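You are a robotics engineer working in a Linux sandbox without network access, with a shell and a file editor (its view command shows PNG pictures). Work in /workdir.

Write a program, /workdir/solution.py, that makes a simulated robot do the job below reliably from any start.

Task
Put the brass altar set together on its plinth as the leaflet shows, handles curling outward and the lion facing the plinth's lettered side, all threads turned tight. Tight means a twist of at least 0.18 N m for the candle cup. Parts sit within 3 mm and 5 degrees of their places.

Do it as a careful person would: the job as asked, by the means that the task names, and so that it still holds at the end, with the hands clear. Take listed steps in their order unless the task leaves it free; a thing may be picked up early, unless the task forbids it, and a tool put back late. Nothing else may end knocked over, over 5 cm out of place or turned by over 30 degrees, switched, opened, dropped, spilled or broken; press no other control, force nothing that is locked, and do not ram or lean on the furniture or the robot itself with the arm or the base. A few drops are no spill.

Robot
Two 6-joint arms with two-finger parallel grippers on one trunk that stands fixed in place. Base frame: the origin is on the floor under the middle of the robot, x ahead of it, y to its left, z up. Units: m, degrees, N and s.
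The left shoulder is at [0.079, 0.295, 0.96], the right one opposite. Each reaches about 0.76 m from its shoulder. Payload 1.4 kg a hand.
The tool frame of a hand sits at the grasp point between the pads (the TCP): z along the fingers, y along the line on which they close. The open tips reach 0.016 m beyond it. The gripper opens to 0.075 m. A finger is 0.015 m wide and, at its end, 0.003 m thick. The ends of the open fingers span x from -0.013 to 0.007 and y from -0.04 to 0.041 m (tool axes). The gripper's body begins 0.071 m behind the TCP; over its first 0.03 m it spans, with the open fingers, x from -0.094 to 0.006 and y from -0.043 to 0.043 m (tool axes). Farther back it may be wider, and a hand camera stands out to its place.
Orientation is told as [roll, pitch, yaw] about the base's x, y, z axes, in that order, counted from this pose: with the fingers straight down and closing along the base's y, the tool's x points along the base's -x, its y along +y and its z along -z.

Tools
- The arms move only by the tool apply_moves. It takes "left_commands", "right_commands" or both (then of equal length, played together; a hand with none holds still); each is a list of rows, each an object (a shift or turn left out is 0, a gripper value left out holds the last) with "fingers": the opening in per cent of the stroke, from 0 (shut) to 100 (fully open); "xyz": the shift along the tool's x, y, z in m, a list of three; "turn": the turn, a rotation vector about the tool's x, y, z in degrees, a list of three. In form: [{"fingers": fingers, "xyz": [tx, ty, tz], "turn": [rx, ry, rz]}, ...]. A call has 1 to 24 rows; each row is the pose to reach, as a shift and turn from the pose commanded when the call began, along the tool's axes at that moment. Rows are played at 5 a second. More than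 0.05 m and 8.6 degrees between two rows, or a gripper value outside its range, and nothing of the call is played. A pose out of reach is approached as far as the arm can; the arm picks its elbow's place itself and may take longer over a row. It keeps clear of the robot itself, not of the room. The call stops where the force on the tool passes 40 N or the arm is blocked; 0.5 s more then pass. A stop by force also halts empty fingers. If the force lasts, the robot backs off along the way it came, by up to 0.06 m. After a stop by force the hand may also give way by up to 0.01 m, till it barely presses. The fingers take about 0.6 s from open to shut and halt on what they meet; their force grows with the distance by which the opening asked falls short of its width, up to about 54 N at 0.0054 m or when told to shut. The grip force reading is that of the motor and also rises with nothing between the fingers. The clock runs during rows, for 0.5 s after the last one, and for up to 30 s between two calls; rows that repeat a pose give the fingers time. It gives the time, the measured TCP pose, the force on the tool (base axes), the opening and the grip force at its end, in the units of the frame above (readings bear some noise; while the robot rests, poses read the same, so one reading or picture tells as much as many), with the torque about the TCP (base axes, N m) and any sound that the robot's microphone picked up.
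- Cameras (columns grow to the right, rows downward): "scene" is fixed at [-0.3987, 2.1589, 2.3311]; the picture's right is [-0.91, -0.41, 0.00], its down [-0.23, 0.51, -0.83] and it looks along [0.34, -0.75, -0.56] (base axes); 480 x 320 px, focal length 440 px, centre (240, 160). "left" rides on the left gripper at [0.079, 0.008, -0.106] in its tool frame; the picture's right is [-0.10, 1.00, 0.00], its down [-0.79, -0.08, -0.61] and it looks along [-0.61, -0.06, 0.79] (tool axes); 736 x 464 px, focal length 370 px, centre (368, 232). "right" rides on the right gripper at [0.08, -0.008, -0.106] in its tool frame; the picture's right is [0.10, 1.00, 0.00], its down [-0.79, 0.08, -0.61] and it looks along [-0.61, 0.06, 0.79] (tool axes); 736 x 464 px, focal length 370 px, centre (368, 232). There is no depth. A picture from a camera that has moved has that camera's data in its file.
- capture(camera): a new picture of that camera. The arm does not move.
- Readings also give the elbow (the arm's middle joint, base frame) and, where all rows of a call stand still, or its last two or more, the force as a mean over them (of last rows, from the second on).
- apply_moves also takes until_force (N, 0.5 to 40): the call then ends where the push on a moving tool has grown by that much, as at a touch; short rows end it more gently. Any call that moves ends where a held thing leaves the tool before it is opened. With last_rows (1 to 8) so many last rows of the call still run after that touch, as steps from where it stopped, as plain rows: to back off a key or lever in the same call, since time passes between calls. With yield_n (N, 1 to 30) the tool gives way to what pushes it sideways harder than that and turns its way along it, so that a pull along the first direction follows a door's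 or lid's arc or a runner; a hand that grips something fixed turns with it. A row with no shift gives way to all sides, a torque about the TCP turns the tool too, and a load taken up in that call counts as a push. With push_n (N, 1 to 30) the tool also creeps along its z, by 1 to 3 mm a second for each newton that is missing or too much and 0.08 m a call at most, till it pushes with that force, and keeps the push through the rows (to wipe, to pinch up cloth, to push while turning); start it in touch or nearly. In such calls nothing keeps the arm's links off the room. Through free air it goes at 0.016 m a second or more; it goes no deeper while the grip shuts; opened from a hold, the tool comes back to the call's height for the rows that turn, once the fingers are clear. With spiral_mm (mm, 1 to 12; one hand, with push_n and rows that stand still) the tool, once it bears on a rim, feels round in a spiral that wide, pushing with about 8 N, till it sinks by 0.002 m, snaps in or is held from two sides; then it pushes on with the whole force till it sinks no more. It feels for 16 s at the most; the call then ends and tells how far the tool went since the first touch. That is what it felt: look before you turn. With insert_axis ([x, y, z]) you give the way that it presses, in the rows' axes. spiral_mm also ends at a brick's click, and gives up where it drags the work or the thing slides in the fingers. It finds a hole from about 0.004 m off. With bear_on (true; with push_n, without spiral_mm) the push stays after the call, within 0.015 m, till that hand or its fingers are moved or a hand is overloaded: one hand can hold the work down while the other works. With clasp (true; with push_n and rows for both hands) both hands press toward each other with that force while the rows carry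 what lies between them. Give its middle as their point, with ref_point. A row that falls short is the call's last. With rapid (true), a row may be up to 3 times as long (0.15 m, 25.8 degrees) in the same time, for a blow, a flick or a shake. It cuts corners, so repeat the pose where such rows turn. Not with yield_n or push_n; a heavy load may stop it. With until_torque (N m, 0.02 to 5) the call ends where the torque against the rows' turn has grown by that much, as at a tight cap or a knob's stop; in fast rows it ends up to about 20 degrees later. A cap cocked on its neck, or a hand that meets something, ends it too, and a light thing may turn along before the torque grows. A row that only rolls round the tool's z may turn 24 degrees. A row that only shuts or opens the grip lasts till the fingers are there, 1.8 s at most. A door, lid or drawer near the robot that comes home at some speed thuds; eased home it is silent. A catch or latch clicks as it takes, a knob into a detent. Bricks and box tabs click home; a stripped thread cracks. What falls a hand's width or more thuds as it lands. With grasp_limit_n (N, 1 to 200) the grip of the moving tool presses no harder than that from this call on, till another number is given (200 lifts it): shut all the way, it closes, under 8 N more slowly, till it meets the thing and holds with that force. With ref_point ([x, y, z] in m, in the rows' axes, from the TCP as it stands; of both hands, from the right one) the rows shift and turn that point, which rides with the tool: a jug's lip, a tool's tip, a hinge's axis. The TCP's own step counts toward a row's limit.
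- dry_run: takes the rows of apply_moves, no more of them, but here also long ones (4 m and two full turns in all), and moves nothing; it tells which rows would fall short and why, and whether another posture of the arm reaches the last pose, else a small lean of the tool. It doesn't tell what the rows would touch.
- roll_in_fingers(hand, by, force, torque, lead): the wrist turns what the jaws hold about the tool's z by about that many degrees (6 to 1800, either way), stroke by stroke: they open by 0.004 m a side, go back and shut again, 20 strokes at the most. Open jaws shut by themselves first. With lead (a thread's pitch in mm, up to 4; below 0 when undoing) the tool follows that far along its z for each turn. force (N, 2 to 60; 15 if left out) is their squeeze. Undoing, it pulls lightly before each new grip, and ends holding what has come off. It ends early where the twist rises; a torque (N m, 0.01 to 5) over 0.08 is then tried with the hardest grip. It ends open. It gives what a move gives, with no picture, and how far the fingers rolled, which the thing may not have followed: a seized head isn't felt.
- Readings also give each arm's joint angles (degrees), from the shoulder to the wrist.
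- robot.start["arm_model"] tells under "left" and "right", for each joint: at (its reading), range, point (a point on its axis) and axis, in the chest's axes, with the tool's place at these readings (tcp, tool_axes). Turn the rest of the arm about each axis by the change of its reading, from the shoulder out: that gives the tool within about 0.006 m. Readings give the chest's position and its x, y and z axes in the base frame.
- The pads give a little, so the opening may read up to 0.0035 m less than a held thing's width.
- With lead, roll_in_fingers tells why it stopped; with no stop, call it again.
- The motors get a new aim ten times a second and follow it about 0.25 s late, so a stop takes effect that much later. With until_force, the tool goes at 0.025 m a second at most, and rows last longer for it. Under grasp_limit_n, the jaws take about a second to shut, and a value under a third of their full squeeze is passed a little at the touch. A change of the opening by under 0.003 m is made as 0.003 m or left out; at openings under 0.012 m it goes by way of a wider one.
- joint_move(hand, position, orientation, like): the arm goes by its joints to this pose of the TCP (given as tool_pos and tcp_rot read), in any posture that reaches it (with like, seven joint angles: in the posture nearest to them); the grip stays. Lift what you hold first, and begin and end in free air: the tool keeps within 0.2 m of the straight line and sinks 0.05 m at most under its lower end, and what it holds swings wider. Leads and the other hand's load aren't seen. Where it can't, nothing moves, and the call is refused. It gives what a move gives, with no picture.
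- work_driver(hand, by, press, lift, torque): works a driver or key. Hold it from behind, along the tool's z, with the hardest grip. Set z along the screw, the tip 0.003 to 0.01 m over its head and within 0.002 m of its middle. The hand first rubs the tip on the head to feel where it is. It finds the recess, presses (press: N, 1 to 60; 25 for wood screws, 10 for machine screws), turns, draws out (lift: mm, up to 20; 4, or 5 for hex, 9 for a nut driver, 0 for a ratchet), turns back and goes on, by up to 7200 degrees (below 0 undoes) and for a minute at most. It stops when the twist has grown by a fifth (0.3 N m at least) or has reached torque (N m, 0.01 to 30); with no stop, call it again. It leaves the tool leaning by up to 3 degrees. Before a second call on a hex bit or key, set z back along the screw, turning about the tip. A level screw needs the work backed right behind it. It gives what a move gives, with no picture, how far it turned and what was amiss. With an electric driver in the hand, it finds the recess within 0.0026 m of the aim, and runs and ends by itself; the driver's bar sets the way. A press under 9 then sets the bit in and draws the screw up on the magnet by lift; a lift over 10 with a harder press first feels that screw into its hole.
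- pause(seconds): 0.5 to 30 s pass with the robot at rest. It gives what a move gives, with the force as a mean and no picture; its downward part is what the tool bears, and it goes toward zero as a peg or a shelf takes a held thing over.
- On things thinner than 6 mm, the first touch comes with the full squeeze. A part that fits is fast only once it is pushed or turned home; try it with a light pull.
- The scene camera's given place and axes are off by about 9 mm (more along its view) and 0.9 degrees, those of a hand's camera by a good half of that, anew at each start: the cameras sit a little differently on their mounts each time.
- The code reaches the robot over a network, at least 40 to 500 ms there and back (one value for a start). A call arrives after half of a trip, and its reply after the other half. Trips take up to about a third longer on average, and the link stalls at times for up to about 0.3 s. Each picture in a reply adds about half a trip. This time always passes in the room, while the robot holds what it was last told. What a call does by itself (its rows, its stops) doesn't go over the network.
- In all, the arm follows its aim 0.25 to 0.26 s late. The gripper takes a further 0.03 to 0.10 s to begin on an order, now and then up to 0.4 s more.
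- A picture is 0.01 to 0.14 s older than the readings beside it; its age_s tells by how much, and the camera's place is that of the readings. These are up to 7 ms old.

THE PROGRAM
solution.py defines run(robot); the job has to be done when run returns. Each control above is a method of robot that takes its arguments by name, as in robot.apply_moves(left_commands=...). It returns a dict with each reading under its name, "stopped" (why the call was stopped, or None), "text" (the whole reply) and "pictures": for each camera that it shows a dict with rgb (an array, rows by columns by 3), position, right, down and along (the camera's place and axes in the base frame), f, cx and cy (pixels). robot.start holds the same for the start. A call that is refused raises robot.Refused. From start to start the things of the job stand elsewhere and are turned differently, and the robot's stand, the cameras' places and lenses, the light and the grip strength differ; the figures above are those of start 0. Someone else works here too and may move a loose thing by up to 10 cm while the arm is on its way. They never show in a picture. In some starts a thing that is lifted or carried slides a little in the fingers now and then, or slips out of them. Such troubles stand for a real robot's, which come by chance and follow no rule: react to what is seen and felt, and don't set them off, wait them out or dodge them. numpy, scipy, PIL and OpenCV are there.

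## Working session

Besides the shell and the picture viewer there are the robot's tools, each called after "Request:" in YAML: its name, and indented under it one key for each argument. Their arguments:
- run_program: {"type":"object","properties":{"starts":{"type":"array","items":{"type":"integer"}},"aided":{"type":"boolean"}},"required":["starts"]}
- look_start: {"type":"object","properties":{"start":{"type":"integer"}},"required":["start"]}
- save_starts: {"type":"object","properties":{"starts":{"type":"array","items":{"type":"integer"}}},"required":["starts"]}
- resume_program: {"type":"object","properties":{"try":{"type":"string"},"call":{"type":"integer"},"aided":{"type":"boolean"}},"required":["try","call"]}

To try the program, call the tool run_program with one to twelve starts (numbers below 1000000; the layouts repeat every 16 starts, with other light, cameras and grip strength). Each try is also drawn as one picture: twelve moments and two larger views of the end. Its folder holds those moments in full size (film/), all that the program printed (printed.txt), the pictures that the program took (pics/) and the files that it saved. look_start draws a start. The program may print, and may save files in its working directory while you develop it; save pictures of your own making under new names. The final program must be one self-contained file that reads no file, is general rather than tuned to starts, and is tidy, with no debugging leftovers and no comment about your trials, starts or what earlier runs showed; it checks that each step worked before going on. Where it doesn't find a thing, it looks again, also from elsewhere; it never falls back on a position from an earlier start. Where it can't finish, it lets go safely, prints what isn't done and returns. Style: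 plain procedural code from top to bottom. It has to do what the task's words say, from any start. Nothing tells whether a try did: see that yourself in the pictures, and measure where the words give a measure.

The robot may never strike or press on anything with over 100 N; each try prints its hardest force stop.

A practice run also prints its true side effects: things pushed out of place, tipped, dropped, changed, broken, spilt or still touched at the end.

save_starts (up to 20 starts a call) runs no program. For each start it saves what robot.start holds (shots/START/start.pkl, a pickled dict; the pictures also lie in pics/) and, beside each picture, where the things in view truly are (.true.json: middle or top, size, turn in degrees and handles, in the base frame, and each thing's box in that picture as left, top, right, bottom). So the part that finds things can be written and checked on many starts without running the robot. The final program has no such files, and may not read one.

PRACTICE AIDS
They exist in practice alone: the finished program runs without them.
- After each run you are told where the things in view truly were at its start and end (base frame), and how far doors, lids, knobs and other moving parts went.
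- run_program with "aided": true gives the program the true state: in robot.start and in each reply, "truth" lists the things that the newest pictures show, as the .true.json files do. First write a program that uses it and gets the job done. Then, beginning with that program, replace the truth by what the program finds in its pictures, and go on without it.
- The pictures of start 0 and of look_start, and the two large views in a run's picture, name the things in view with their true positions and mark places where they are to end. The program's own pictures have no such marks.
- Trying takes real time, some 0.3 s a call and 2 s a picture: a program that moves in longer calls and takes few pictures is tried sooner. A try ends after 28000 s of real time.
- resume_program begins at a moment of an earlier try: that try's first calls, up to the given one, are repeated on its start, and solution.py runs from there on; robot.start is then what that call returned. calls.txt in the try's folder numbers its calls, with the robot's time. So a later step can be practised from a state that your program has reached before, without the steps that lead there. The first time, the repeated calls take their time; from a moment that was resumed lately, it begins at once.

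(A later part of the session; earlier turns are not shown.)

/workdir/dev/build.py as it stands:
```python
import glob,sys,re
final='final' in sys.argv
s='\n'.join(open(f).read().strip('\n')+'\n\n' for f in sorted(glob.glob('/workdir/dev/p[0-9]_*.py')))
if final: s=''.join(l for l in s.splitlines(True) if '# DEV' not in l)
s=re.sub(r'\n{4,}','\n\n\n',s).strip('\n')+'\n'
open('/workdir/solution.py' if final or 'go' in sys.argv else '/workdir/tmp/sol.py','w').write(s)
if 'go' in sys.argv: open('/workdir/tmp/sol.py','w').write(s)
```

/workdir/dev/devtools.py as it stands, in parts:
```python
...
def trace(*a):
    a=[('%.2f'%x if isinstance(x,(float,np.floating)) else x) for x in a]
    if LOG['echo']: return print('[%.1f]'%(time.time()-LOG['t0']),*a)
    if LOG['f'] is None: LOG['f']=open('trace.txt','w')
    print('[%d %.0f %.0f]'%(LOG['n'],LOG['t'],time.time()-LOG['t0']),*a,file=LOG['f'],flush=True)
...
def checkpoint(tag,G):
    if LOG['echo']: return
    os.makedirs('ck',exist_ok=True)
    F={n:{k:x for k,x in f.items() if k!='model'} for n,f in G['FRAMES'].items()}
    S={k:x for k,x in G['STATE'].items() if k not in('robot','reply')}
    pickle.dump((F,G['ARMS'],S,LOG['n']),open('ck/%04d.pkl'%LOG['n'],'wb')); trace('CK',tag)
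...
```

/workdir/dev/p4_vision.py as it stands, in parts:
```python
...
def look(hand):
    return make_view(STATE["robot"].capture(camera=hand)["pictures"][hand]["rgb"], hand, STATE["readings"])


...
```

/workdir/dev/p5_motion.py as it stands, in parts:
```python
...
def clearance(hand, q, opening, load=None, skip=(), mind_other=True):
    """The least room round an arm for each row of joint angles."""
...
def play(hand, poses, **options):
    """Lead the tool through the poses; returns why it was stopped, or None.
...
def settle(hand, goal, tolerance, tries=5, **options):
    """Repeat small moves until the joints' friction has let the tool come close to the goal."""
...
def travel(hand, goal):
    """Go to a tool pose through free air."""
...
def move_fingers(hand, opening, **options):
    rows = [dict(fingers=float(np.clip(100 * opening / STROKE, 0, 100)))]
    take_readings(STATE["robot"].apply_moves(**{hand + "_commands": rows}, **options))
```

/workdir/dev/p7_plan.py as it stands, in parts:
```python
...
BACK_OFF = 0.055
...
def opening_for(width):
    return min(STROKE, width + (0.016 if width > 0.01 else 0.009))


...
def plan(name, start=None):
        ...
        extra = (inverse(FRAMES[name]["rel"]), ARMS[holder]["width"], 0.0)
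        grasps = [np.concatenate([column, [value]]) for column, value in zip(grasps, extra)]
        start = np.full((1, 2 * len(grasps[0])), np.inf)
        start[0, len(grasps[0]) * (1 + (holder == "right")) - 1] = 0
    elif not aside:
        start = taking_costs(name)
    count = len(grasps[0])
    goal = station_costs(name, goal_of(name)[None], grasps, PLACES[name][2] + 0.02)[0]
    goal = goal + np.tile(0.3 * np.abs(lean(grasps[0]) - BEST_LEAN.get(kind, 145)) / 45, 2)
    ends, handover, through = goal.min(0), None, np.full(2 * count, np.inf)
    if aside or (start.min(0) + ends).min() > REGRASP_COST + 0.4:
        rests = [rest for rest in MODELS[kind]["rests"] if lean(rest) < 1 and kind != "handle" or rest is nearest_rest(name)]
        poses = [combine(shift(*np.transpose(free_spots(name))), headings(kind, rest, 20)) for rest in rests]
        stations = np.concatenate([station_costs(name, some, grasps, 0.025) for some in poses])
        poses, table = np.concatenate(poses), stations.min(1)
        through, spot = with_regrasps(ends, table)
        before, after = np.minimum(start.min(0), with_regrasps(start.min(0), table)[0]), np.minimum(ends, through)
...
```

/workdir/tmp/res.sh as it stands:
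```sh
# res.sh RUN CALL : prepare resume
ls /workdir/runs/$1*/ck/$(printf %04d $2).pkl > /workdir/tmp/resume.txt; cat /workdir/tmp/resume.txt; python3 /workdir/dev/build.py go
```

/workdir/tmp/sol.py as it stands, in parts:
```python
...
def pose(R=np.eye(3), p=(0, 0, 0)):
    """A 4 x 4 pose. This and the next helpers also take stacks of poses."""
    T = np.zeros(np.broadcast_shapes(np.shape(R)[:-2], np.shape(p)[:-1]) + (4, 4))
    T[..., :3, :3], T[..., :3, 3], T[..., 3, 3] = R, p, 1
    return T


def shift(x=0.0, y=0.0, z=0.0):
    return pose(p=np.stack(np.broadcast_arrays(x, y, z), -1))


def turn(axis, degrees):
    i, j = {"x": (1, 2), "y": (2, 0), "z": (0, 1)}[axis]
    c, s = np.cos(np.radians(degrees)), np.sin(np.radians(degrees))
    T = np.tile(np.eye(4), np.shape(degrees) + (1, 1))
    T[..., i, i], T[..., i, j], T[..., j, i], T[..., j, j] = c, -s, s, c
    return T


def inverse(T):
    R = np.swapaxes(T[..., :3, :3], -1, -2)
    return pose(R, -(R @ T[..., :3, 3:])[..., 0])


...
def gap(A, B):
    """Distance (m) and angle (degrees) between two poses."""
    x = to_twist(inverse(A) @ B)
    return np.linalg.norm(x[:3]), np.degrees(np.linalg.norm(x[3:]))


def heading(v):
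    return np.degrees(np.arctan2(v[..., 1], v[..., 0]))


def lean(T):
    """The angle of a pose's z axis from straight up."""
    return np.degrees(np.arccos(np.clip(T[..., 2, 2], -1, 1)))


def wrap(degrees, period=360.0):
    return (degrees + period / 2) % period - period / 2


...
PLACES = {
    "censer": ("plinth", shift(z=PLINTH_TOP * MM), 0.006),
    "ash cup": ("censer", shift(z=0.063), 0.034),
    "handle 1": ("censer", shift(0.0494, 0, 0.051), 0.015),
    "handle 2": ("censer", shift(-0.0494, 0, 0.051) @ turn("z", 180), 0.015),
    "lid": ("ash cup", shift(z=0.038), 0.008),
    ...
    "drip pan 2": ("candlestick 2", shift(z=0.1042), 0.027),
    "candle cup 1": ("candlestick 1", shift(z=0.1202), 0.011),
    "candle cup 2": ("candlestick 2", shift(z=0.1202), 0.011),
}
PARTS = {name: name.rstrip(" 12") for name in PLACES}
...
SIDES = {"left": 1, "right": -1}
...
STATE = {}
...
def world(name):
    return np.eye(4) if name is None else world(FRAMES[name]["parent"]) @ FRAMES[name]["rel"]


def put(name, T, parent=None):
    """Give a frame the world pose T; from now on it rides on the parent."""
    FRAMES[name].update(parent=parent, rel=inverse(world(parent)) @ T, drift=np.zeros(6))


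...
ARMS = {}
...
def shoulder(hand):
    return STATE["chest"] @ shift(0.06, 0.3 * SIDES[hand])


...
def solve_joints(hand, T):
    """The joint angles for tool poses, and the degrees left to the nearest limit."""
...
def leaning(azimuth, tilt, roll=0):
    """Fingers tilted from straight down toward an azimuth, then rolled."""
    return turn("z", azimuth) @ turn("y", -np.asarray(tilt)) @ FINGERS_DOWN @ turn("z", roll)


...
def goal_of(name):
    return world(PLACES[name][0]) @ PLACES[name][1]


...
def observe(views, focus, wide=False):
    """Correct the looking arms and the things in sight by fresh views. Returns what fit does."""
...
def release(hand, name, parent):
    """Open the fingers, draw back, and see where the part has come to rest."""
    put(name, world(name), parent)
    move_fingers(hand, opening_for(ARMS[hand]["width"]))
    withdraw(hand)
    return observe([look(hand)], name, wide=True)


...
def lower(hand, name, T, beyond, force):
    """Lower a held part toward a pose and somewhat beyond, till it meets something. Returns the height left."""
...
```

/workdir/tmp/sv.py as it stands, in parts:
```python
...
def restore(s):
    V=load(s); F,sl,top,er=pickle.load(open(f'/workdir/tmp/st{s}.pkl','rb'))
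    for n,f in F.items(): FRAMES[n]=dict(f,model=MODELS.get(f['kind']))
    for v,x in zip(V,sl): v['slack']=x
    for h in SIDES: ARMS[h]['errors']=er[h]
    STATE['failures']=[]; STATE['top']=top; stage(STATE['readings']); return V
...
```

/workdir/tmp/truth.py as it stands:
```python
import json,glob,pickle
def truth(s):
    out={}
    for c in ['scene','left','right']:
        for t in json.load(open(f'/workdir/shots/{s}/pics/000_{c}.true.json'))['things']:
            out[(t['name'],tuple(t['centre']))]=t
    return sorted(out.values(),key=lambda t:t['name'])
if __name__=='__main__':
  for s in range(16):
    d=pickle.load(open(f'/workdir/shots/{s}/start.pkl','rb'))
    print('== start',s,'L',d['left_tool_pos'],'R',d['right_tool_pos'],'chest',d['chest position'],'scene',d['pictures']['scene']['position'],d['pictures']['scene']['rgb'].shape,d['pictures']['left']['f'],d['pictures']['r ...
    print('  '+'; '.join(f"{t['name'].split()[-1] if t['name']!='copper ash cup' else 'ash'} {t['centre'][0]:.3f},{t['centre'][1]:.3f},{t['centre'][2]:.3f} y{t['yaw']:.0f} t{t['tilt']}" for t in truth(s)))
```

```bash
cd /workdir; cat runs/013_start2/trace.txt | cut -c1-900; cat runs/013_start2/calls.log | head -70
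```

```text
[417 0 603] start [('drip pan', [528.0, -108.0, 879.0], -79.0, 0), ('brass candlestick', [528.0, -109.0, 832.0], 0.0, 0), ('candle cup', [528.0, -110.0, 916.0], -89.0, 1)]
[417 0 603] {'name': 'wooden plinth', 'centre': [0.528, 0.021, 0.757], 'size': [0.35, 0.11, 0.034], 'yaw': -90.0, 'tilt': 0, 'foot_top_z': [0.74, 0.774]}
[418 587 609] stopped stopped in row 6 (right hand): the force on the tool changed by as muc
[418 587 609] lowered [-2.37 -0.32  7.57] [0.5, -0.9, 1.2]
[419 588 612] stopped stopped in row 2 (right hand): the force on the tool changed by as muc
[419 588 612] lowered [-2.11 -0.81  7.67] [-1.8, -0.5, 0.3]
[420 588 613] lowered [('drip pan', [529.0, -110.0, 879.0], -79.0, 0), ('brass candlestick', [528.0, -110.0, 833.0], -1.0, 0), ('candle cup', [528.0, -110.0, 911.0], -89.0, 0)]
[420 588 613] [(-145, 4, -4), (-140, 17, -2), (-135, 19, -1), (-130, 11, 2), (-125, 3, 7), (-15, 0, 56), (-10, 7, 51), (-5, 15, 47), (0, 23, 45), (5, 18, 44), (10, 5, 45)]
[420 588 613] -10 10
[421 590 616] turned -5.00 [-0.39 -0.13  0.27] 0.41 [3.7, 0.7, 0.7] [-0.11, 0.05, 0.04] .0, 1.0, 0.0], [-0.0001, 0.0, 1.0]]
head pan, tilt: [0.8, 56.7]
stops so far: 1, the hardest at 40 N
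[422 591 618] turned -10 [-0.54  0.02  0.34] 0.22 [3.1, -0.9, 1.5] [-0.15, 0.09, 0.04] .0, 1.0, 0.0], [-0.0001, 0.0, 1.0]]
head pan, tilt: [0.8, 56.7]
stops so far: 1, the hardest at 40 N
[423 591 619] after stroke [('drip pan', [528.0, -110.0, 879.0], -79.0, 0), ('brass candlestick', [528.0, -110.0, 833.0], -1.0, 0), ('candle cup', [528.0, -110.0, 910.0], -99.0, 0)]
[425 592 622] open [('drip pan', [528.0, -110.0, 879.0], -79.0, 0), ('brass candlestick', [528.0, -110.0, 832.0], -1.0, 0), ('candle cup', [528.0, -110.0, 910.0], -99.0, 0)]
[426 594 623] back [ 0.59 -0.31  0.1 ]
[427 596 626] 0.03 11.70
[428 597 629] turned 0.00 [-0.45  0.68 -1.19] 0.40 [4.2, -0.9, -0.2] [0.01, 0.01, 0.0] , [0.0, 1.0, 0.0], [0.0, 0.0, 1.0]]
head pan, tilt: [0.8, 56.7]
stops so far: 1, the hardest at 40 N
[429 598 632] turned -10 [-0.22 -0.77 -1.15] 0.32 [4.1, -0.2, -0.1] [0.0, 0.02, 0.04] , [0.0, 1.0, 0.0], [0.0, 0.0, 1.0]]
head pan, tilt: [0.8, 56.7]
stops so far: 1, the hardest at 40 N
[430 598 633] after stroke [('drip pan', [528.0, -110.0, 879.0], -79.0, 0), ('brass candlestick', [528.0, -110.0, 833.0], -1.0, 0), ('candle cup', [528.0, -110.0, 910.0], -118.0, 0)]
[432 599 635] open [('drip pan', [528.0, -110.0, 879.0], -79.0, 0), ('brass candlestick', [528.0, -110.0, 832.0], -1.0, 0), ('candle cup', [528.0, -110.0, 910.0], -118.0, 0)]
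[433 601 637] back [ 0.81 -0.5   1.71]
[434 603 639] 0.03 13.30
[435 604 643] turned 0.00 [-0.23  0.48  0.8 ] 0.65 [2.2, -0.7, 2.5] [-0.12, -0.06, 0.08] .0, 1.0, 0.0], [-0.0001, 0.0, 1.0]]
head pan, tilt: [0.8, 56.7]
stops so far: 1, the hardest at 40 N
[436 605 646] turned -10 [-0.7   1.2   0.93] 0.76 [1.9, -0.9, 1.8] [-0.14, -0.05, 0.06] .0, 1.0, 0.0], [-0.0001, 0.0, 1.0]]
head pan, tilt: [0.8, 56.7]
stops so far: 1, the hardest at 40 N
[437 605 647] after stroke [('drip pan', [528.0, -109.0, 879.0], -81.0, 0), ('brass candlestick', [527.0, -109.0, 833.0], -2.0, 0), ('candle cup', [528.0, -109.0, 910.0], -137.0, 0)]
[439 607 649] open [('drip pan', [527.0, -109.0, 879.0], -81.0, 0), ('brass candlestick', [527.0, -109.0, 832.0], -2.0, 0), ('candle cup', [527.0, -109.0, 910.0], -137.0, 0)]
[440 608 650] back [ 1.13 -0.49  1.5 ]
[441 610 653] 0.03 12.30
[442 612 656] turned 0.00 [-0.86  0.64  1.32] 0.52 [3.1, -0.7, 1.3] [-0.08, 0.05, 0.03] .0, 1.0, 0.0], [-0.0001, 0.0, 1.0]]
head pan, tilt: [0.8, 56.7]
stops so far: 1, the hardest at 40 N
[443 613 659] turned -10 [-0.68  0.9   1.43] 0.83 [1.4, -1.5, 2.8] [-0.07, 0.09, 0.02] .0, 1.0, 0.0], [-0.0001, 0.0, 1.0]]
head pan, tilt: [0.8, 56.7]
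stops so far: 1, the hardest at 40 N
[444 613 659] after stroke [('drip pan', [528.0, -109.0, 879.0], -81.0, 0), ('brass candlestick', [527.0, -109.0, 833.0], -2.0, 0), ('candle cup', [528.0, -109.0, 910.0], -156.0, 0)]
[446 614 662] open [('drip pan', [527.0, -109.0, 879.0], -81.0, 0), ('brass candlestick', [527.0, -109.0, 832.0], -2.0, 0), ('candle cup', [527.0, -109.0, 910.0], -156.0, 0)]
[447 616 663] back [ 1.62 -0.66 -0.19]
[448 618 667] 0.03 13.90
[449 619 670] turned 0.00 [-0.53 -0.14 -0.78] 0.51 [2.8, -0.8, 1.5] [-0.15, -0.02, 0.02] .0, 1.0, 0.0], [-0.0001, 0.0, 1.0]]
head pan, tilt: [0.8, 56.7]
stops so far: 1, the hardest at 40 N
[450 620 673] turned -10 [-0.75  0.62 -0.47] 0.69 [2.9, -1.1, 0.5] [0.09, -0.02, 0.02] , [0.0, 1.0, 0.0], [0.0, 0.0, 1.0]]
head pan, tilt: [0.8, 56.7]
stops so far: 1, the hardest at 40 N
[451 620 674] after stroke [('drip pan', [527.0, -109.0, 879.0], -81.0, 0), ('brass candlestick', [527.0, -109.0, 833.0], -2.0, 0), ('candle cup', [527.0, -109.0, 910.0], -175.0, 0)]
[453 621 677] open [('drip pan', [527.0, -109.0, 879.0], -81.0, 0), ('brass candlestick', [527.0, -109.0, 832.0], -2.0, 0), ('candle cup', [527.0, -109.0, 910.0], -175.0, 0)]
[454 623 678] back [1.46 0.54 0.21]
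[455 625 681] 0.03 14.90
[456 626 683] turned 0.00 [-0.62  0.19 -1.99] 0.66 [3.2, -1.1, 0.8] [-0.18, 0.0, 0.03] , [0.0, 1.0, 0.0], [0.0, 0.0, 1.0]]
head pan, tilt: [0.8, 56.7]
stops so far: 1, the hardest at 40 N
[457 627 686] turned -10 [-0.38 -0.57 -1.47] 0.47 [2.7, 0.0, -0.1] [-0.03, -0.1, 0.01] , [0.0, 1.0, 0.0], [0.0, 0.0, 1.0]]
head pan, tilt: [0.8, 56.7]
stops so far: 1, the hardest at 40 N
[458 627 687] after stroke [('drip pan', [526.0, -110.0, 879.0], -81.0, 0), ('brass candlestick', [527.0, -110.0, 833.0], -2.0, 0), ('candle cup', [527.0, -110.0, 910.0], 165.0, 0)]
[460 629 689] open [('drip pan', [526.0, -109.0, 879.0], -81.0, 0), ('brass candlestick', [527.0, -109.0, 832.0], -2.0, 0), ('candle cup', [527.0, -109.0, 910.0], 165.0, 0)]
[461 630 690] back [-0.29 -0.26  3.49]
[462 632 692] 0.03 10.70
[463 634 694] turned 0.00 [-0.42  0.37  2.5 ] 0.42 [3.8, -0.6, 1.3] [-0.07, -0.04, 0.04] , [0.0, 1.0, 0.0], [0.0, 0.0, 1.0]]
head pan, tilt: [0.8, 56.7]
stops so far: 1, the hardest at 40 N
[464 635 696] turned -10 [-0.9   1.08  2.34] 0.89 [2.5, -0.5, 2.4] [-0.03, 0.02, 0.07] .0, 1.0, 0.0], [-0.0001, 0.0, 1.0]]
head pan, tilt: [0.8, 56.7]
stops so far: 1, the hardest at 40 N
[465 635 697] after stroke [('drip pan', [526.0, -110.0, 879.0], -81.0, 0), ('brass candlestick', [527.0, -109.0, 832.0], -2.0, 0), ('candle cup', [527.0, -109.0, 910.0], 146.0, 0)]
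[467 636 699] open [('drip pan', [526.0, -109.0, 879.0], -81.0, 0), ('brass candlestick', [527.0, -109.0, 832.0], -2.0, 0), ('candle cup', [527.0, -109.0, 910.0], 146.0, 0)]
[468 638 700] back [1.49 0.13 0.6 ]
[469 640 703] 0.03 8.50
[470 641 705] turned 0.00 [ 0.11  0.22 -1.11] 0.38 [1.4, -0.4, 1.3] [-0.05, 0.01, 0.05] , [0.0, 1.0, 0.0], [0.0, 0.0, 1.0]]
head pan, tilt: [0.8, 56.7]
stops so far: 1, the hardest at 40 N
[471 642 708] turned -10 [-0.63 -0.29 -1.16] 0.20 [3.2, 0.0, -0.1] [-0.06, -0.05, 0.05] , [0.0, 1.0, 0.0], [0.0, 0.0, 1.0]]
head pan, tilt: [0.8, 56.7]
stops so far: 1, the hardest at 40 N
[472 642 709] after stroke [('drip pan', [527.0, -109.0, 879.0], -81.0, 0), ('brass candlestick', [527.0, -109.0, 833.0], -2.0, 0), ('candle cup', [527.0, -110.0, 910.0], 126.0, 0)]
[474 644 711] open [('drip pan', [526.0, -109.0, 879.0], -81.0, 0), ('brass candlestick', [527.0, -109.0, 832.0], -2.0, 0), ('candle cup', [527.0, -109.0, 910.0], 126.0, 0)]
[475 645 712] back [0.95 0.49 1.61]
[476 647 715] 0.03 13.60
418 right 6 [0.5, -0.9, 1.2] [-0.11, -0.01, 0.02] [4.0, 49.4, 0.0, 68.7, 57.8, 40.4, 94.2] 0.0291 stopped in row 6 (right hand): the force on the tool changed
419 right 4 [-1.8, -0.5, 0.3] [-0.04, 0.01, -0.03] [3.9, 49.4, 0.0, 68.6, 58.0, 40.4, 94.0] 0.0291 stopped in row 2 (right hand): the force on the tool changed
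421 right 1 [3.7, 0.7, 0.7] [-0.11, 0.05, 0.04] [4.1, 44.3, 0.0, 77.9, 47.8, 41.0, 101.5] 0.0291 
422 right 1 [3.1, -0.9, 1.5] [-0.15, 0.09, 0.04] [4.5, 39.6, 0.0, 86.8, 37.4, 42.3, 109.9] 0.0291 
424 right 1 [3.0, 0.3, -0.5] [0.02, 0.0, 0.01] [4.6, 39.5, 0.0, 87.1, 36.7, 42.5, 110.3] 0.0421 
426 right 3 [-3.7, 0.5, 0.7] [0.01, 0.04, -0.03] [4.0, 62.7, 0.0, 43.3, 81.2, 41.3, 79.6] 0.0421 
427 right 1 [-4.1, 0.1, -1.4] [0.04, -0.01, -0.01] [4.0, 63.1, 0.0, 42.7, 81.6, 41.6, 79.2] 0.0291 
428 right 2 [4.2, -0.9, -0.2] [0.01, 0.01, 0.0] [3.9, 49.5, 0.0, 68.8, 57.7, 40.3, 93.7] 0.0291 
429 right 2 [4.1, -0.2, -0.1] [0.0, 0.02, 0.04] [4.4, 39.6, 0.0, 87.1, 36.7, 42.2, 110.1] 0.0291 
431 right 1 [0.3, -0.6, -0.9] [0.02, -0.03, 0.0] [4.4, 39.7, 0.0, 87.1, 36.9, 42.2, 110.0] 0.0421 
433 right 3 [0.7, 0.0, 0.1] [-0.03, 0.02, 0.02] [3.9, 63.0, 0.0, 42.6, 81.9, 40.9, 79.0] 0.0421 
434 right 1 [0.2, -0.1, -0.3] [0.04, -0.08, -0.02] [3.9, 63.0, 0.0, 42.8, 81.9, 40.9, 78.9] 0.0294 
435 right 2 [2.2, -0.7, 2.5] [-0.12, -0.06, 0.08] [3.9, 49.6, 0.0, 68.4, 58.2, 39.9, 93.5] 0.0294 
436 right 2 [1.9, -0.9, 1.8] [-0.14, -0.05, 0.06] [4.5, 40.0, 0.0, 86.2, 37.8, 41.7, 109.6] 0.0294 
438 right 1 [2.7, 0.0, -0.1] [0.04, 0.0, 0.02] [4.6, 39.6, 0.0, 86.8, 37.3, 42.4, 110.3] 0.0424 
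440 right 3 [-4.7, 1.4, 0.2] [0.06, 0.03, -0.04] [3.8, 63.4, 0.0, 41.9, 82.4, 40.8, 79.1] 0.0424 
441 right 1 [-4.0, -0.3, -0.4] [0.06, 0.0, 0.02] [3.9, 64.1, 0.0, 40.6, 83.7, 40.8, 78.5] 0.0294 
442 right 2 [3.1, -0.7, 1.3] [-0.08, 0.05, 0.03] [3.9, 49.1, 0.0, 69.3, 57.4, 39.9, 94.1] 0.0294 
443 right 2 [1.4, -1.5, 2.8] [-0.07, 0.09, 0.02] [4.5, 40.0, 0.0, 86.2, 37.9, 41.6, 109.6] 0.0294 
445 right 1 [-1.4, 0.0, -0.6] [-0.01, -0.03, 0.04] [4.5, 39.9, 0.0, 86.3, 37.3, 42.2, 110.2] 0.0416 
447 right 3 [-5.0, 0.7, 0.3] [0.02, 0.0, 0.01] [3.9, 63.3, 0.0, 42.3, 81.8, 41.2, 79.2] 0.0416 
448 right 1 [-4.7, 0.8, -0.3] [0.05, -0.02, -0.02] [3.9, 63.7, 0.0, 41.6, 82.5, 41.2, 79.0] 0.0289 
449 right 2 [2.8, -0.8, 1.5] [-0.15, -0.02, 0.02] [3.8, 49.3, 0.0, 69.2, 57.2, 40.1, 93.8] 0.0289 
450 right 2 [2.9, -1.1, 0.5] [0.09, -0.02, 0.02] [4.5, 40.0, 0.0, 86.3, 37.8, 42.2, 109.2] 0.0289 
452 right 1 [2.0, -0.3, -0.7] [0.0, 0.03, 0.01] [4.6, 39.8, 0.0, 86.6, 37.6, 42.3, 110.1] 0.0419 
454 right 3 [-5.5, 0.6, -0.7] [-0.01, -0.02, 0.01] [4.0, 63.2, 0.0, 42.5, 81.7, 41.0, 79.3] 0.0419 
455 right 1 [2.5, -1.4, 0.6] [-0.03, -0.05, -0.01] [3.9, 63.0, 0.0, 43.3, 81.1, 41.0, 79.2] 0.0294 
456 right 2 [3.2, -1.1, 0.8] [-0.18, 0.0, 0.03] [4.0, 49.2, 0.0, 69.2, 57.2, 40.8, 93.8] 0.0294 
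457 right 2 [2.7, 0.0, -0.1] [-0.03, -0.1, 0.01] [4.4, 39.9, 0.0, 86.4, 37.8, 42.5, 109.3] 0.0294 
459 right 1 [2.5, -0.3, -0.6] [-0.04, 0.0, 0.02] [4.4, 39.9, 0.0, 86.5, 37.7, 42.5, 109.7] 0.0424 
461 right 3 [-3.7, 0.4, -0.5] [0.03, -0.01, -0.04] [3.9, 62.9, 0.0, 42.6, 82.2, 40.7, 78.8] 0.0424 
462 right 1 [1.8, 0.2, 0.3] [0.06, -0.07, 0.0] [3.9, 63.3, 0.0, 42.1, 82.6, 40.6, 78.7] 0.0294 
463 right 2 [3.8, -0.6, 1.3] [-0.07, -0.04, 0.04] [3.9, 49.2, 0.0, 68.6, 58.1, 40.0, 93.9] 0.0294 
464 right 2 [2.5, -0.5, 2.4] [-0.03, 0.02, 0.07] [4.5, 39.7, 0.0, 86.7, 37.3, 41.6, 109.9] 0.0294 
466 right 1 [1.0, -0.3, -0.9] [0.03, 0.0, 0.05] [4.5, 39.6, 0.0, 86.7, 37.4, 42.0, 109.9] 0.0424 
468 right 3 [-4.1, 0.4, 0.2] [0.04, -0.01, 0.0] [3.9, 63.4, 0.0, 42.1, 82.1, 41.0, 79.4] 0.0424 
469 right 1 [-3.3, 0.0, 0.1] [0.03, 0.0, 0.02] [3.9, 63.8, 0.0, 41.6, 82.7, 41.1, 78.8] 0.0291 
470 right 2 [1.4, -0.4, 1.3] [-0.05, 0.01, 0.05] [3.9, 49.8, 0.0, 68.0, 58.5, 40.5, 93.5] 0.0291 
471 right 2 [3.2, 0.0, -0.1] [-0.06, -0.05, 0.05] [4.5, 39.7, 0.0, 86.8, 37.3, 42.4, 109.8] 0.0291 
473 right 1 [1.9, 0.1, 0.2] [0.01, 0.0, 0.01] [4.5, 39.6, 0.0, 86.9, 37.2, 42.4, 110.2] 0.0421 
475 right 3 [-4.7, 0.6, 0.1] [0.01, 0.02, -0.03] [3.9, 63.0, 0.0, 42.7, 81.7, 40.6, 79.3] 0.0421 
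476 right 1 [0.6, 0.5, 0.1] [0.04, -0.04, 0.03] [4.0, 63.2, 0.0, 42.4, 82.0, 40.7, 79.3] 0.0294 
```

```bash
cd /workdir; cat > tmp/t5.py <<'E'
from sv import *
def runs(ok):
    best=(0,0); n=len(ok)
    for i in range(n):
        if ok[i] and not ok[i-1]:
            j=0
            while ok[(i+j)%n]: j+=1
            best=max(best,(j,i))
    return best
for s in range(16):
    restore(s)
    for n in PARTS: put(n,goal_of(n),PLACES[n][0])
    o='%2d plinth %s '%(s,np.round(world('plinth')[:2,3],2))
    for name in ('candle cup 1','candle cup 2'):
        for hand in SIDES:
            res=[]
            A=np.arange(-180,180,5)
            d=np.linalg.norm((world(name)-shoulder(hand))[:2,3])
            for tilt in range(-90,91,10):
                T=shift(*world(name)[:3,3])@shift(z=0.027)@leaning(A,tilt)@shift(z=-0.007)
                q,m=solve_joints(hand,T); room=clearance(hand,q,0.042,None,[name],False)
                res.append((5*(runs((m>3)&(room>0.001))[0]-1),tilt))
            res.sort(reverse=True)
            o+=' | %s%s d%.2f %s'%(name[-1],hand[0],d,' '.join('%d@%d'%r for r in res[:3]))
    print(o)
E
python3 tmp/t5.py
```

```text
 0 plinth [0.57 0.17]  | 1l d0.58 100@70 100@60 95@80 | 1r d0.62 135@90 125@80 120@70 | 2l d0.51 150@40 150@30 145@60 | 2r d0.78 -5@90 -5@80 -5@70
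 1 plinth [0.57 0.19]  | 1l d0.57 110@60 105@80 105@70 | 1r d0.63 130@90 130@80 115@70 | 2l d0.52 145@40 135@60 135@50 | 2r d0.81 -5@90 -5@80 -5@70
 2 plinth [0.51 0.05]  | 1l d0.60 85@70 85@60 80@80 | 1r d0.51 150@70 150@60 150@50 | 2l d0.46 230@10 200@20 190@30 | 2r d0.65 75@90 70@80 70@70
 3 plinth [0.51 0.15]  | 1l d0.53 125@30 110@40 105@60 | 1r d0.55 140@80 140@70 135@60 | 2l d0.45 225@10 195@20 180@30 | 2r d0.73 40@80 35@90 25@70
 4 plinth [0.52 0.1 ]  | 1l d0.56 95@80 95@70 95@60 | 1r d0.53 145@70 145@60 145@50 | 2l d0.46 215@10 180@20 175@30 | 2r d0.70 50@90 50@80 45@70
 5 plinth [0.53 0.1 ]  | 1l d0.58 95@60 90@80 90@70 | 1r d0.55 140@80 140@70 140@60 | 2l d0.48 170@20 170@10 165@40 | 2r d0.71 50@90 50@80 40@70
 6 plinth [0.56 0.14]  | 1l d0.57 105@60 100@80 100@50 | 1r d0.58 135@80 135@70 130@90 | 2l d0.50 155@40 150@30 145@60 | 2r d0.76 25@90 20@80 -5@70
 7 plinth [0.61 0.06]  | 1l d0.63 105@80 95@90 95@70 | 1r d0.57 140@80 140@70 130@90 | 2l d0.59 120@80 120@70 120@60 | 2r d0.76 15@90 15@80 -5@70
 8 plinth [0.43 0.22]  | 1l d0.41 235@0 225@10 215@20 | 1r d0.53 145@80 145@70 145@60 | 2l d0.39 235@0 230@10 220@20 | 2r d0.75 15@90 10@80 -5@70
 9 plinth [0.48 0.06]  | 1l d0.56 90@60 90@40 85@80 | 1r d0.48 165@40 165@30 165@20 | 2l d0.43 235@0 230@10 210@20 | 2r d0.64 75@90 70@80 65@70
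10 plinth [0.5  0.14]  | 1l d0.53 130@30 110@60 110@50 | 1r d0.53 140@80 140@70 140@60 | 2l d0.44 225@10 205@20 185@30 | 2r d0.72 40@90 40@80 35@70
11 plinth [0.47 0.19]  | 1l d0.49 160@30 160@20 120@40 | 1r d0.56 140@80 140@70 140@60 | 2l d0.40 235@0 225@10 215@20 | 2r d0.73 40@90 40@80 25@70
12 plinth [0.47 0.07]  | 1l d0.54 110@30 105@40 100@60 | 1r d0.47 220@10 185@20 175@30 | 2l d0.42 240@0 230@10 215@20 | 2r d0.65 65@90 65@80 60@70
13 plinth [0.57 0.1 ]  | 1l d0.61 95@60 90@90 90@80 | 1r d0.57 135@80 135@70 130@90 | 2l d0.52 145@60 145@50 145@40 | 2r d0.74 40@90 40@80 30@70
14 plinth [0.51 0.2 ]  | 1l d0.51 145@30 120@40 120@20 | 1r d0.58 135@80 130@90 130@70 | 2l d0.45 220@10 185@20 175@30 | 2r d0.78 5@90 -5@80 -5@70
15 plinth [0.49 0.14]  | 1l d0.53 130@30 110@40 105@60 | 1r d0.53 140@80 140@70 140@60 | 2l d0.43 235@0 225@10 210@20 | 2r d0.71 50@80 45@90 40@70
```

```bash
cd /workdir; cat >> dev/p7_plan.py <<'E'


def best_stroke(name):
    """The hand, and its poses from the start to the end of the longest clockwise stroke on a cup in its place."""
    best, grip = (-np.inf, None, None), shift(*goal_of(name)[:3, 3]) @ shift(z=0.0285)
    for hand in SIDES:
        azimuths = heading((grip - shoulder(hand))[:3, 3]) + np.arange(130, -131, -5)
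        for tilt in range(0, 81, 10):
            tools = grip @ leaning(azimuths, tilt) @ shift(z=-0.007)
            q, margin = solve_joints(hand, tools)
            free = (margin > 6) & (clearance(hand, q, opening_for(CUP_WIDTH), None, [name], False) > 0.001)
            for first, last in np.nonzero(np.diff(np.r_[0, free, 0]))[0].reshape(-1, 2):
                worth = min(5 * (last - first), 180) - 0.5 * tilt
                best = max(best, (worth, hand, tools[first:last]), key=lambda stroke: stroke[0])
    return best[1:]
E
sed -i 's/^BEST_LEAN = .*/CUP_WIDTH = 0.0295/; s/BEST_LEAN.get(kind, 145)/145/' dev/p7_plan.py
cat > tmp/exp.py <<'E'
hand,name='right','candle cup 1'
R=STATE['robot']
def tr(tag):
    r=R.capture(camera='scene')
    st=world('candlestick 1')
    trace(tag,[(t['name'][-5:],np.round(np.array(t['centre'])*1e3,1).tolist(),t.get('yaw'),t.get('tilt')) for t in r.get('truth',[]) if ('cup' in t['name'] and 'ash' not in t['name'] or 'stick' in t['name'] or 'pan' in t['name']) and np.linalg.norm(np.array(t['centre'][:2])-st[:2,3])<0.04])
    return r
T=goal_of(name)
T=pose(world(name)[:3,:3],T[:3,3])
lower(hand,name,T,0.002,5)
put(name,shift(z=0.0043)@goal_of(name),hand)
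release(hand,name,'candlestick 1')
trace('rest',(world(name)-goal_of(name))[:3,3]*1e3)
hand,arc=best_stroke(name); trace(hand,len(arc),180-lean(arc[0]))
travel(hand,arc[0]@shift(z=-BACK_OFF)); observe([look(hand)],name,wide=True)
hand,arc=best_stroke(name); trace(hand,len(arc),180-lean(arc[0]))
settle(hand,arc[0]@shift(z=-0.02),0.003); observe([look(hand)],name)
hand,arc=best_stroke(name)
checkpoint('screw',globals())
for n in range(14):
    settle(hand,arc[0],0.0015,3)
    trace('at',(world(hand)-arc[0])[:3,3]*1e3)
    move_fingers(hand,0,grasp_limit_n=15); trace(ARMS[hand]['opening']*1e3,STATE['reply']['right_grasp_force'],STATE['reply']['right_ft_torque'])
    for part in np.array_split(arc[1:],2 if n<7 else 5):
        play(hand,shift(z=-0.0015)@part)
        trace('  turned',(world(hand)-part[-1])[:3,3]*1e3,gap(world(hand),part[-1])[1],STATE['reply']['right_ft_force'],STATE['reply']['right_ft_torque'],STATE['reply']['right_grasp_force'],[l for l in STATE['reply']['text'].split('\n') if 'sound' in l or 'heard' in l])
    tr('after stroke %d'%n)
    move_fingers(hand,0.045)
    if n==0: observe([look(hand)],name)
    play(hand,arc[::-1])
E
bash tmp/res.sh 011 416
```

```text
/workdir/runs/011_start2/ck/0416.pkl
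```

Request:
resume_program:
  try: "011_start2"
  call: 416
  aided: true

```text
start 2: the program ran to its end; ended at 900 s after 146 calls; force stops 0; side effects: brass cup on the floor; picture: runs/014_start2/film.png
truly, at the start (base frame, m): wooden plinth middle [0.528, 0.021, 0.757], turned -90.0 degrees; brass censer middle [0.597, 0.304, 0.788], turned -102.0 degrees; copper ash cup middle [0.698, 0.071, 0.763], turned 158.0 degrees; lion lid middle [0.486, 0.383, 0.771], turned -107.0 degrees; curled handle middle [0.368, 0.083, 0.747], turned 157.0 degrees; brass candlestick middle [0.662, -0.047, 0.806], turned 53.0 degrees; drip pan middle [0.579, -0.316, 0.748], turned -99.0 degrees; curled handle middle [0.402, -0.097, 0.747], turned -102.0 degrees; brass candlestick middle [0.723, -0.246, 0.806], turned -12.0 degrees; drip pan middle [0.469, -0.306, 0.748], turned -19.0 degrees; candle cup middle [0.465, 0.241, 0.755], turned 86.0 degrees; candle cup middle [0.476, -0.206, 0.755], turned 34.0 degrees
truly, at the end (base frame, m): wooden plinth middle [0.528, 0.021, 0.757], turned -91.0 degrees; brass censer middle [0.529, 0.021, 0.815], turned -91.0 degrees; copper ash cup middle [0.53, 0.021, 0.853], turned 159.0 degrees; lion lid middle [0.53, 0.02, 0.899], turned -91.0 degrees; curled handle middle [0.53, 0.076, 0.86], turned 90.0 degrees; brass candlestick middle [0.527, 0.15, 0.835], turned 89.0 degrees; drip pan middle [0.528, -0.109, 0.879], turned -79.0 degrees; curled handle middle [0.528, -0.034, 0.86], turned -90.0 degrees; brass candlestick middle [0.527, -0.109, 0.832], turned -1.0 degrees; drip pan middle [0.497, 0.233, 0.748], turned 78.0 degrees; candle cup middle [0.527, -0.109, 0.905], turned -101.0 degrees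; leaflet middle [0.881, 0.09, 0.873], turned -99.0 degrees
```

```bash
cd /workdir; cat runs/014_start2/trace.txt | cut -c1-250
```

```text
[417 587 19] stopped stopped in row 6 (right hand): the force on the tool changed by as muc
[417 587 19] lowered [-2.29 -0.52  7.47] [-2.9, 0.0, -0.3]
[418 588 22] stopped stopped in row 3 (right hand): the force on the tool changed by as muc
[418 588 22] lowered [-2.21 -0.81  7.66] [-1.8, -0.3, 0.2]
[422 592 28]   see censer 0.83/131 handle 1 0.00/1 lid 0.70/7 candlestick 1 0.67/12 drip pan 1 0.97/86 candle cup 1 0.50/21 plinth 0.93/159 rings 0.83/20 [ 0.13  0.31 -0.27 -0.26  0.17  0.11] [-0.14 -0.67  0.16  0.12  0.01  0.02]
[422 592 28] rest [-0.69  0.09  4.46]
[422 592 28] right 31 40.00
[425 601 37]   see censer 0.86/40 ash cup 0.70/7 handle 2 0.40/2 lid 0.89/59 candlestick 1 0.92/33 drip pan 1 0.92/82 candle cup 1 0.72/47 plinth 0.70/80 rings 0.71/18 [ 0.08  0.23  0.08  0.01  0.44 -0.06] [-0.2  -0.42  0.36  0.08 -0.02 -0.02]
[425 601 37] right 31 40.00
[429 606 42]   see censer 0.72/37 ash cup 0.75/9 handle 2 0.50/3 lid 0.87/49 candlestick 1 0.82/52 drip pan 1 0.89/93 candle cup 1 0.80/56 plinth 0.67/92 rings 0.71/28 [-0.04  0.19  0.03 -0.02  0.57  0.  ] [-0.13 -0.36  0.17  0.03 -0.1  -0.02]
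[429 606 43] CK screw
[432 611 46] at [-1.32  0.02 -1.87]
[433 613 48] 29.60 14.80 [0.04, -0.02, 0.0]
[434 616 57]   turned [-0.71 -0.04 -0.84] 0.42 [3.0, 0.1, 0.6] [-0.02, 0.06, 0.03] 15.20 []
[435 620 67]   turned [-0.46  0.12 -0.68] 0.66 [-2.3, -3.4, -0.7] [-0.01, -0.08, 0.06] 14.90 []
[436 620 68] after stroke 0 [('p pan', [528.0, -109.0, 879.0], -81.0, 0), ('stick', [527.0, -109.0, 833.0], -2.0, 0), ('e cup', [527.0, -109.0, 910.0], 121.0, 0)]
[438 622 71]   see handle 1 0.88/100 candlestick 1 0.96/67 drip pan 1 0.98/134 candle cup 1 0.81/103 plinth 0.69/10 [-0.28  0.25 -0.06 -0.26 -0.19  0.02] [ 0.17 -0.23 -0.01  0.03  0.1  -0.05]
[440 630 77] at [-0.2  -0.49  1.02]
[441 632 80] 29.60 10.40 [0.08, 0.03, -0.01]
[442 636 90]   turned [-0.05 -0.01 -0.89] 0.63 [-2.3, -0.5, -0.3] [0.04, -0.13, 0.04] 10.70 []
[443 640 100]   turned [-0.35  1.64 -1.92] 0.66 [-3.7, -4.5, 0.2] [0.03, 0.06, 0.02] 10.40 []
[444 640 100] after stroke 1 [('p pan', [527.0, -108.0, 879.0], -81.0, 1), ('stick', [527.0, -108.0, 833.0], -2.0, 1), ('e cup', [527.0, -107.0, 910.0], -30.0, 1)]
[448 650 109] at [-0.35  0.21  0.42]
[449 652 112] 29.40 16.10 [0.01, 0.02, 0.0]
[450 655 120]   turned [-0.48 -0.25 -1.45] 0.75 [3.7, 2.0, -0.1] [-0.01, -0.03, 0.06] 15.70 []
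[451 659 129]   turned [-0.76  1.82 -2.59] 1.01 [-3.8, -3.9, -0.4] [0.07, 0.07, 0.01] 15.50 []
[452 659 129] after stroke 2 [('p pan', [527.0, -107.0, 880.0], -81.0, 1), ('stick', [527.0, -108.0, 833.0], -2.0, 1), ('e cup', [526.0, -107.0, 909.0], 180.0, 1)]
[458 671 140] at [0.45 0.25 1.32]
[459 673 143] 29.40 11.30 [-0.08, 0.04, -0.02]
[460 677 152]   turned [1.35 1.97 1.92] 0.74 [1.4, -0.7, 3.7] [0.04, -0.03, 0.07] 11.20 []
[461 681 161]   turned [ 1.24 -2.33  0.57] 0.28 [1.4, 2.5, 6.8] [0.07, 0.05, 0.03] 11.50 []
[462 681 162] after stroke 3 [('p pan', [528.0, -110.0, 879.0], -81.0, 0), ('stick', [527.0, -109.0, 832.0], -2.0, 0), ('e cup', [527.0, -109.0, 908.0], 29.0, 0)]
[465 690 170] at [ 0.08  1.13 -0.17]
[466 692 173] 29.40 17.50 [0.0, 0.03, -0.01]
[467 696 182]   turned [ 1.76  1.06 -0.15] 0.96 [0.2, -0.2, 0.7] [0.11, -0.08, 0.07] 17.10 []
[468 700 190]   turned [-0.42 -0.11 -1.12] 0.11 [-3.2, -2.3, 0.6] [0.04, 0.05, 0.04] 18.10 []
[469 700 191] after stroke 4 [('p pan', [527.0, -109.0, 879.0], -81.0, 1), ('stick', [526.0, -109.0, 833.0], -2.0, 1), ('e cup', [526.0, -108.0, 908.0], -121.0, 1)]
[475 712 201] at [ 0.86 -0.75 -1.28]
[476 714 203] 29.40 13.20 [-0.01, -0.09, -0.01]
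[477 717 213]   turned [0.51 0.62 0.83] 0.62 [1.9, 1.0, 2.5] [-0.02, 0.04, 0.04] 12.80 []
[478 721 223]   turned [ 0.24 -0.36 -0.52] 0.38 [-4.3, -4.2, 1.3] [0.01, -0.06, 0.05] 12.20 []
[479 721 224] after stroke 5 [('p pan', [528.0, -110.0, 879.0], -81.0, 0), ('stick', [527.0, -109.0, 833.0], -2.0, 0), ('e cup', [527.0, -109.0, 907.0], 88.0, 0)]
[482 730 231] at [-0.12 -0.67  1.32]
[483 732 234] 29.40 11.30 [0.05, -0.02, -0.01]
[484 736 244]   turned [ 0.11  1.11 -0.31] 0.91 [0.5, 0.2, 2.4] [-0.04, 0.03, 0.03] 11.00 []
[485 740 254]   turned [-0.98  1.08 -1.39] 0.51 [-3.2, -3.5, -0.8] [0.02, 0.02, 0.04] 11.40 []
[486 740 255] after stroke 6 [('p pan', [527.0, -109.0, 879.0], -81.0, 0), ('stick', [527.0, -109.0, 833.0], -2.0, 0), ('e cup', [527.0, -109.0, 907.0], -62.0, 0)]
[489 749 262] at [ 0.49 -0.26 -0.78]
[490 751 265] 29.40 11.70 [0.1, -0.07, -0.03]
[491 753 269]   turned [ 0.41  0.96 -0.02] 1.14 [3.8, 0.3, 1.6] [0.01, -0.1, 0.05] 12.00 []
[492 755 274]   turned [ 0.47  0.52 -0.96] 0.29 [-3.0, -1.0, -0.5] [0.08, -0.09, 0.07] 11.90 []
[493 757 279]   turned [ 0.04  0.31 -0.97] 0.15 [-1.2, -2.2, 0.0] [0.08, 0.02, 0.04] 12.30 []
[494 759 284]   turned [-0.27 -0.45 -1.46] 0.13 [-1.3, -1.4, -0.5] [0.02, 0.0, 0.02] 12.10 []
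[495 761 289]   turned [ 0.03  0.03 -1.85] 0.64 [-3.8, -3.4, 0.2] [0.06, -0.07, 0.04] 11.70 []
[496 761 290] after stroke 7 [('p pan', [528.0, -109.0, 879.0], -81.0, 0), ('stick', [527.0, -109.0, 833.0], -2.0, 0), ('e cup', [527.0, -109.0, 906.0], 146.0, 0)]
[499 770 297] at [-0.18 -0.38  0.52]
[500 772 300] 29.10 11.60 [0.07, -0.08, 0.03]
[501 774 305]   turned [-0.04  1.55  0.79] 0.99 [2.7, -0.5, 3.0] [0.01, -0.03, 0.04] 11.60 []
[502 776 310]   turned [0.56 0.82 0.14] 0.36 [-0.1, -0.8, 5.5] [0.04, 0.07, 0.06] 11.50 []
[503 778 314]   turned [ 0.66  0.24 -0.58] 0.20 [-4.6, -1.3, 3.4] [0.11, 0.04, 0.06] 11.80 []
[504 780 319]   turned [ 0.05 -0.84 -1.18] 0.49 [-1.2, -1.3, 3.2] [-0.02, 0.08, 0.06] 11.00 []
[505 782 324]   turned [-0.22 -1.33 -1.62] 0.54 [-2.0, -2.5, 1.7] [-0.06, 0.06, 0.0] 11.40 []
[506 782 325] after stroke 8 [('p pan', [528.0, -110.0, 879.0], -81.0, 0), ('stick', [527.0, -109.0, 833.0], -2.0, 0), ('e cup', [527.0, -109.0, 906.0], -3.0, 0)]
[510 792 332] at [ 0.48 -0.45 -0.78]
[511 794 335] 29.10 12.30 [-0.01, 0.03, 0.0]
[512 796 341]   turned [0.04 1.54 0.01] 1.15 [0.5, -0.9, 4.2] [-0.01, 0.05, 0.05] 12.20 []
[513 798 345]   turned [0.66 1.13 0.02] 0.41 [1.0, -1.3, 4.0] [0.05, 0.03, 0.07] 11.90 []
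[514 800 350]   turned [ 0.82  0.54 -0.57] 0.65 [-3.1, -2.0, 2.6] [0.09, 0.0, 0.14] 12.30 []
[515 802 355]   turned [-0.53 -1.06 -1.  ] 0.41 [-3.2, -2.7, 3.3] [0.11, -0.03, 0.09] 10.50 []
[516 803 360]   turned [ 0.79 -2.28 -1.45] 0.46 [-2.8, -3.0, 2.8] [0.02, -0.03, 0.11] 10.60 []
[517 803 361] after stroke 9 [('p pan', [528.0, -110.0, 879.0], -81.0, 0), ('stick', [527.0, -109.0, 832.0], -2.0, 0), ('e cup', [527.0, -109.0, 905.0], -98.0, 0)]
[520 812 368] at [-0.69 -0.82 -0.68]
[521 815 372] 28.90 11.70 [0.09, -0.06, -0.04]
[522 817 377]   turned [ 0.72  0.67 -0.61] 1.21 [-2.0, 0.3, 0.5] [0.09, -0.1, 0.09] 13.00 []
[523 819 381]   turned [-0.65 -0.21 -0.41] 0.42 [-1.5, -0.9, 4.0] [0.03, 0.01, 0.08] 13.10 []
[524 821 386]   turned [-2.28  0.5  -1.19] 0.54 [-0.7, -1.7, 0.1] [-0.05, -0.02, 0.11] 13.10 []
[525 823 391]   turned [-1.07  0.03 -1.4 ] 0.56 [-2.7, -2.5, 0.7] [0.07, -0.06, 0.12] 13.80 []
[526 825 396]   turned [-0.61  0.61 -1.61] 0.73 [-4.3, -2.7, 0.2] [0.06, 0.0, 0.12] 13.20 []
[527 825 397] after stroke 10 [('p pan', [529.0, -110.0, 879.0], -81.0, 1), ('stick', [528.0, -110.0, 833.0], -2.0, 1), ('e cup', [528.0, -110.0, 906.0], -101.0, 1)]
[530 834 404] at [ 0.45 -0.45  0.82]
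[531 836 407] 29.10 12.10 [0.02, -0.06, -0.01]
[532 838 412]   turned [-0.78 -1.07 -1.14] 0.57 [1.9, 0.0, 0.6] [0.01, -0.08, 0.14] 12.80 []
[533 840 416]   turned [-0.04  0.28 -1.26] 0.60 [4.2, 1.3, 0.8] [0.0, 0.07, 0.11] 12.40 []
[534 842 421]   turned [-1.06  0.36 -2.08] 0.30 [-3.2, -3.1, 0.7] [0.08, 0.01, 0.13] 12.60 []
[535 844 426]   turned [-3.13  0.85 -1.88] 1.20 [-2.6, -1.5, -0.9] [0.07, 0.0, 0.12] 12.50 []
[536 846 430]   turned [-0.8   1.54 -1.39] 1.29 [-0.9, -0.8, -2.0] [-0.05, 0.03, 0.1] 12.20 []
[537 846 431] after stroke 11 [('p pan', [529.0, -110.0, 879.0], -81.0, 1), ('stick', [528.0, -110.0, 833.0], -2.0, 1), ('e cup', [529.0, -110.0, 906.0], -101.0, 1)]
[541 856 440] at [0.37 0.45 0.72]
[542 858 442] 29.10 17.60 [0.01, -0.09, -0.03]
[543 860 447]   turned [0.47 1.57 0.38] 1.05 [1.7, -1.1, 3.9] [0.06, 0.03, 0.16] 16.40 []
[544 862 453]   turned [1.37 0.45 0.05] 0.57 [0.4, 0.0, 3.7] [0.05, 0.02, 0.13] 14.20 []
[545 864 458]   turned [ 0.61 -0.87 -1.28] 0.14 [-4.4, -2.4, 3.2] [0.08, -0.01, 0.05] 14.00 []
[546 866 464]   turned [ 0.16 -0.42 -1.3 ] 0.36 [2.2, 0.2, 3.8] [0.12, 0.08, 0.07] 13.80 []
[547 868 469]   turned [-2.08  0.52 -2.1 ] 0.73 [-3.8, -1.8, 1.0] [0.03, -0.03, 0.05] 14.90 []
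[548 868 470] after stroke 12 [('p pan', [528.0, -110.0, 879.0], -81.0, 0), ('stick', [527.0, -109.0, 832.0], -2.0, 0), ('e cup', [527.0, -109.0, 905.0], -102.0, 0)]
[552 878 478] at [ 0.16 -0.06  0.72]
[553 880 481] 29.10 11.80 [-0.02, 0.04, 0.01]
[554 882 486]   turned [-0.18  0.33 -0.31] 0.96 [3.1, -0.6, 2.6] [0.03, -0.06, 0.06] 12.30 []
[555 884 491]   turned [0.79 0.95 0.01] 0.38 [1.0, 0.2, 2.6] [0.02, -0.03, 0.12] 12.30 []
[556 886 495]   turned [ 1.42  0.77 -1.16] 0.36 [-2.1, -1.5, -1.7] [0.0, -0.06, 0.08] 12.60 []
[557 888 500]   turned [ 1.29 -3.19 -0.92] 0.74 [-1.2, -1.9, 0.6] [0.05, 0.05, 0.12] 9.30 []
[558 891 506]   turned [ 0.65 -3.07  0.71] 1.02 [-1.3, -3.1, 2.8] [0.02, 0.03, 0.1] 15.00 []
[559 891 507] after stroke 13 [('p pan', [520.0, -102.0, 882.0], -81.0, 6), ('stick', [523.0, -105.0, 835.0], -2.0, 6), ('e cup', [518.0, -99.0, 908.0], -103.0, 6)]
```

```bash
cd /workdir; cat > tmp/exp.py <<'E'
name='candle cup 1'
R=STATE['robot']
def tr(tag):
    r=R.capture(camera='scene')
    st=world('candlestick 1')
    trace(tag,[(t['name'][-5:],np.round(np.array(t['centre'])*1e3,1).tolist(),t.get('yaw'),t.get('tilt')) for t in r.get('truth',[]) if ('cup' in t['name'] and 'ash' not in t['name'] or 'stick' in t['name'] or 'plinth' in t['name']) and np.linalg.norm(np.array(t['centre'][:2])-st[:2,3])<0.16])
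    return r
hand,arc=best_stroke(name)
axis=shift(*goal_of(name)[:3,3])
def spin(T,a): return axis@turn('z',a)@inverse(axis)@T
def ang(): return wrap(heading(world(hand)[:3,1])-heading(arc[0][:3,1]))
def rep(tag): trace(tag,ang(),(world(hand)-spin(arc[0],ang()))[:3,3]*1e3,STATE['reply']['right_ft_force'],STATE['reply']['right_ft_torque'],STATE['reply']['right_grasp_force'],STATE['reply']['stopped'],[l for l in STATE['reply']['text'].split('\n') if 'sound' in l or 'heard' in l])
move_fingers(hand,0,grasp_limit_n=200); rep('closed')
play(hand,shift(z=-0.001)@arc[1:],until_torque=0.12); rep('run'); tr('')
for k in range(3):
    if ang()<-85: break
    play(hand,shift(z=-0.001)@spin(arc[0],np.arange(ang()-4,-140,-4)),until_torque=0.12); rep('run'); tr('')
move_fingers(hand,0.045); rep('open'); tr('')
play(hand,spin(arc[0],np.linspace(ang(),-60,10))); settle(hand,spin(arc[0],-60),0.001); rep('back')
move_fingers(hand,0); rep('closed')
for k in range(1,9):
    play(hand,[spin(arc[0],-60-2*k)]); rep('step'); 
    if k%2==0: tr('')
    if STATE['reply']['right_ft_torque'][2]>0.45: break
move_fingers(hand,0.045); rep('open'); tr('')
settle(hand,spin(arc[0],-70),0.001); move_fingers(hand,0); rep('closed')
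for k in range(1,14):
    play(hand,[spin(arc[0],-70+1.5*k)]); rep('undo')
    if k%3==0: tr('')
move_fingers(hand,0.045)
E
bash tmp/res.sh 014 429
```

```text
/workdir/runs/014_start2/ck/0429.pkl
```

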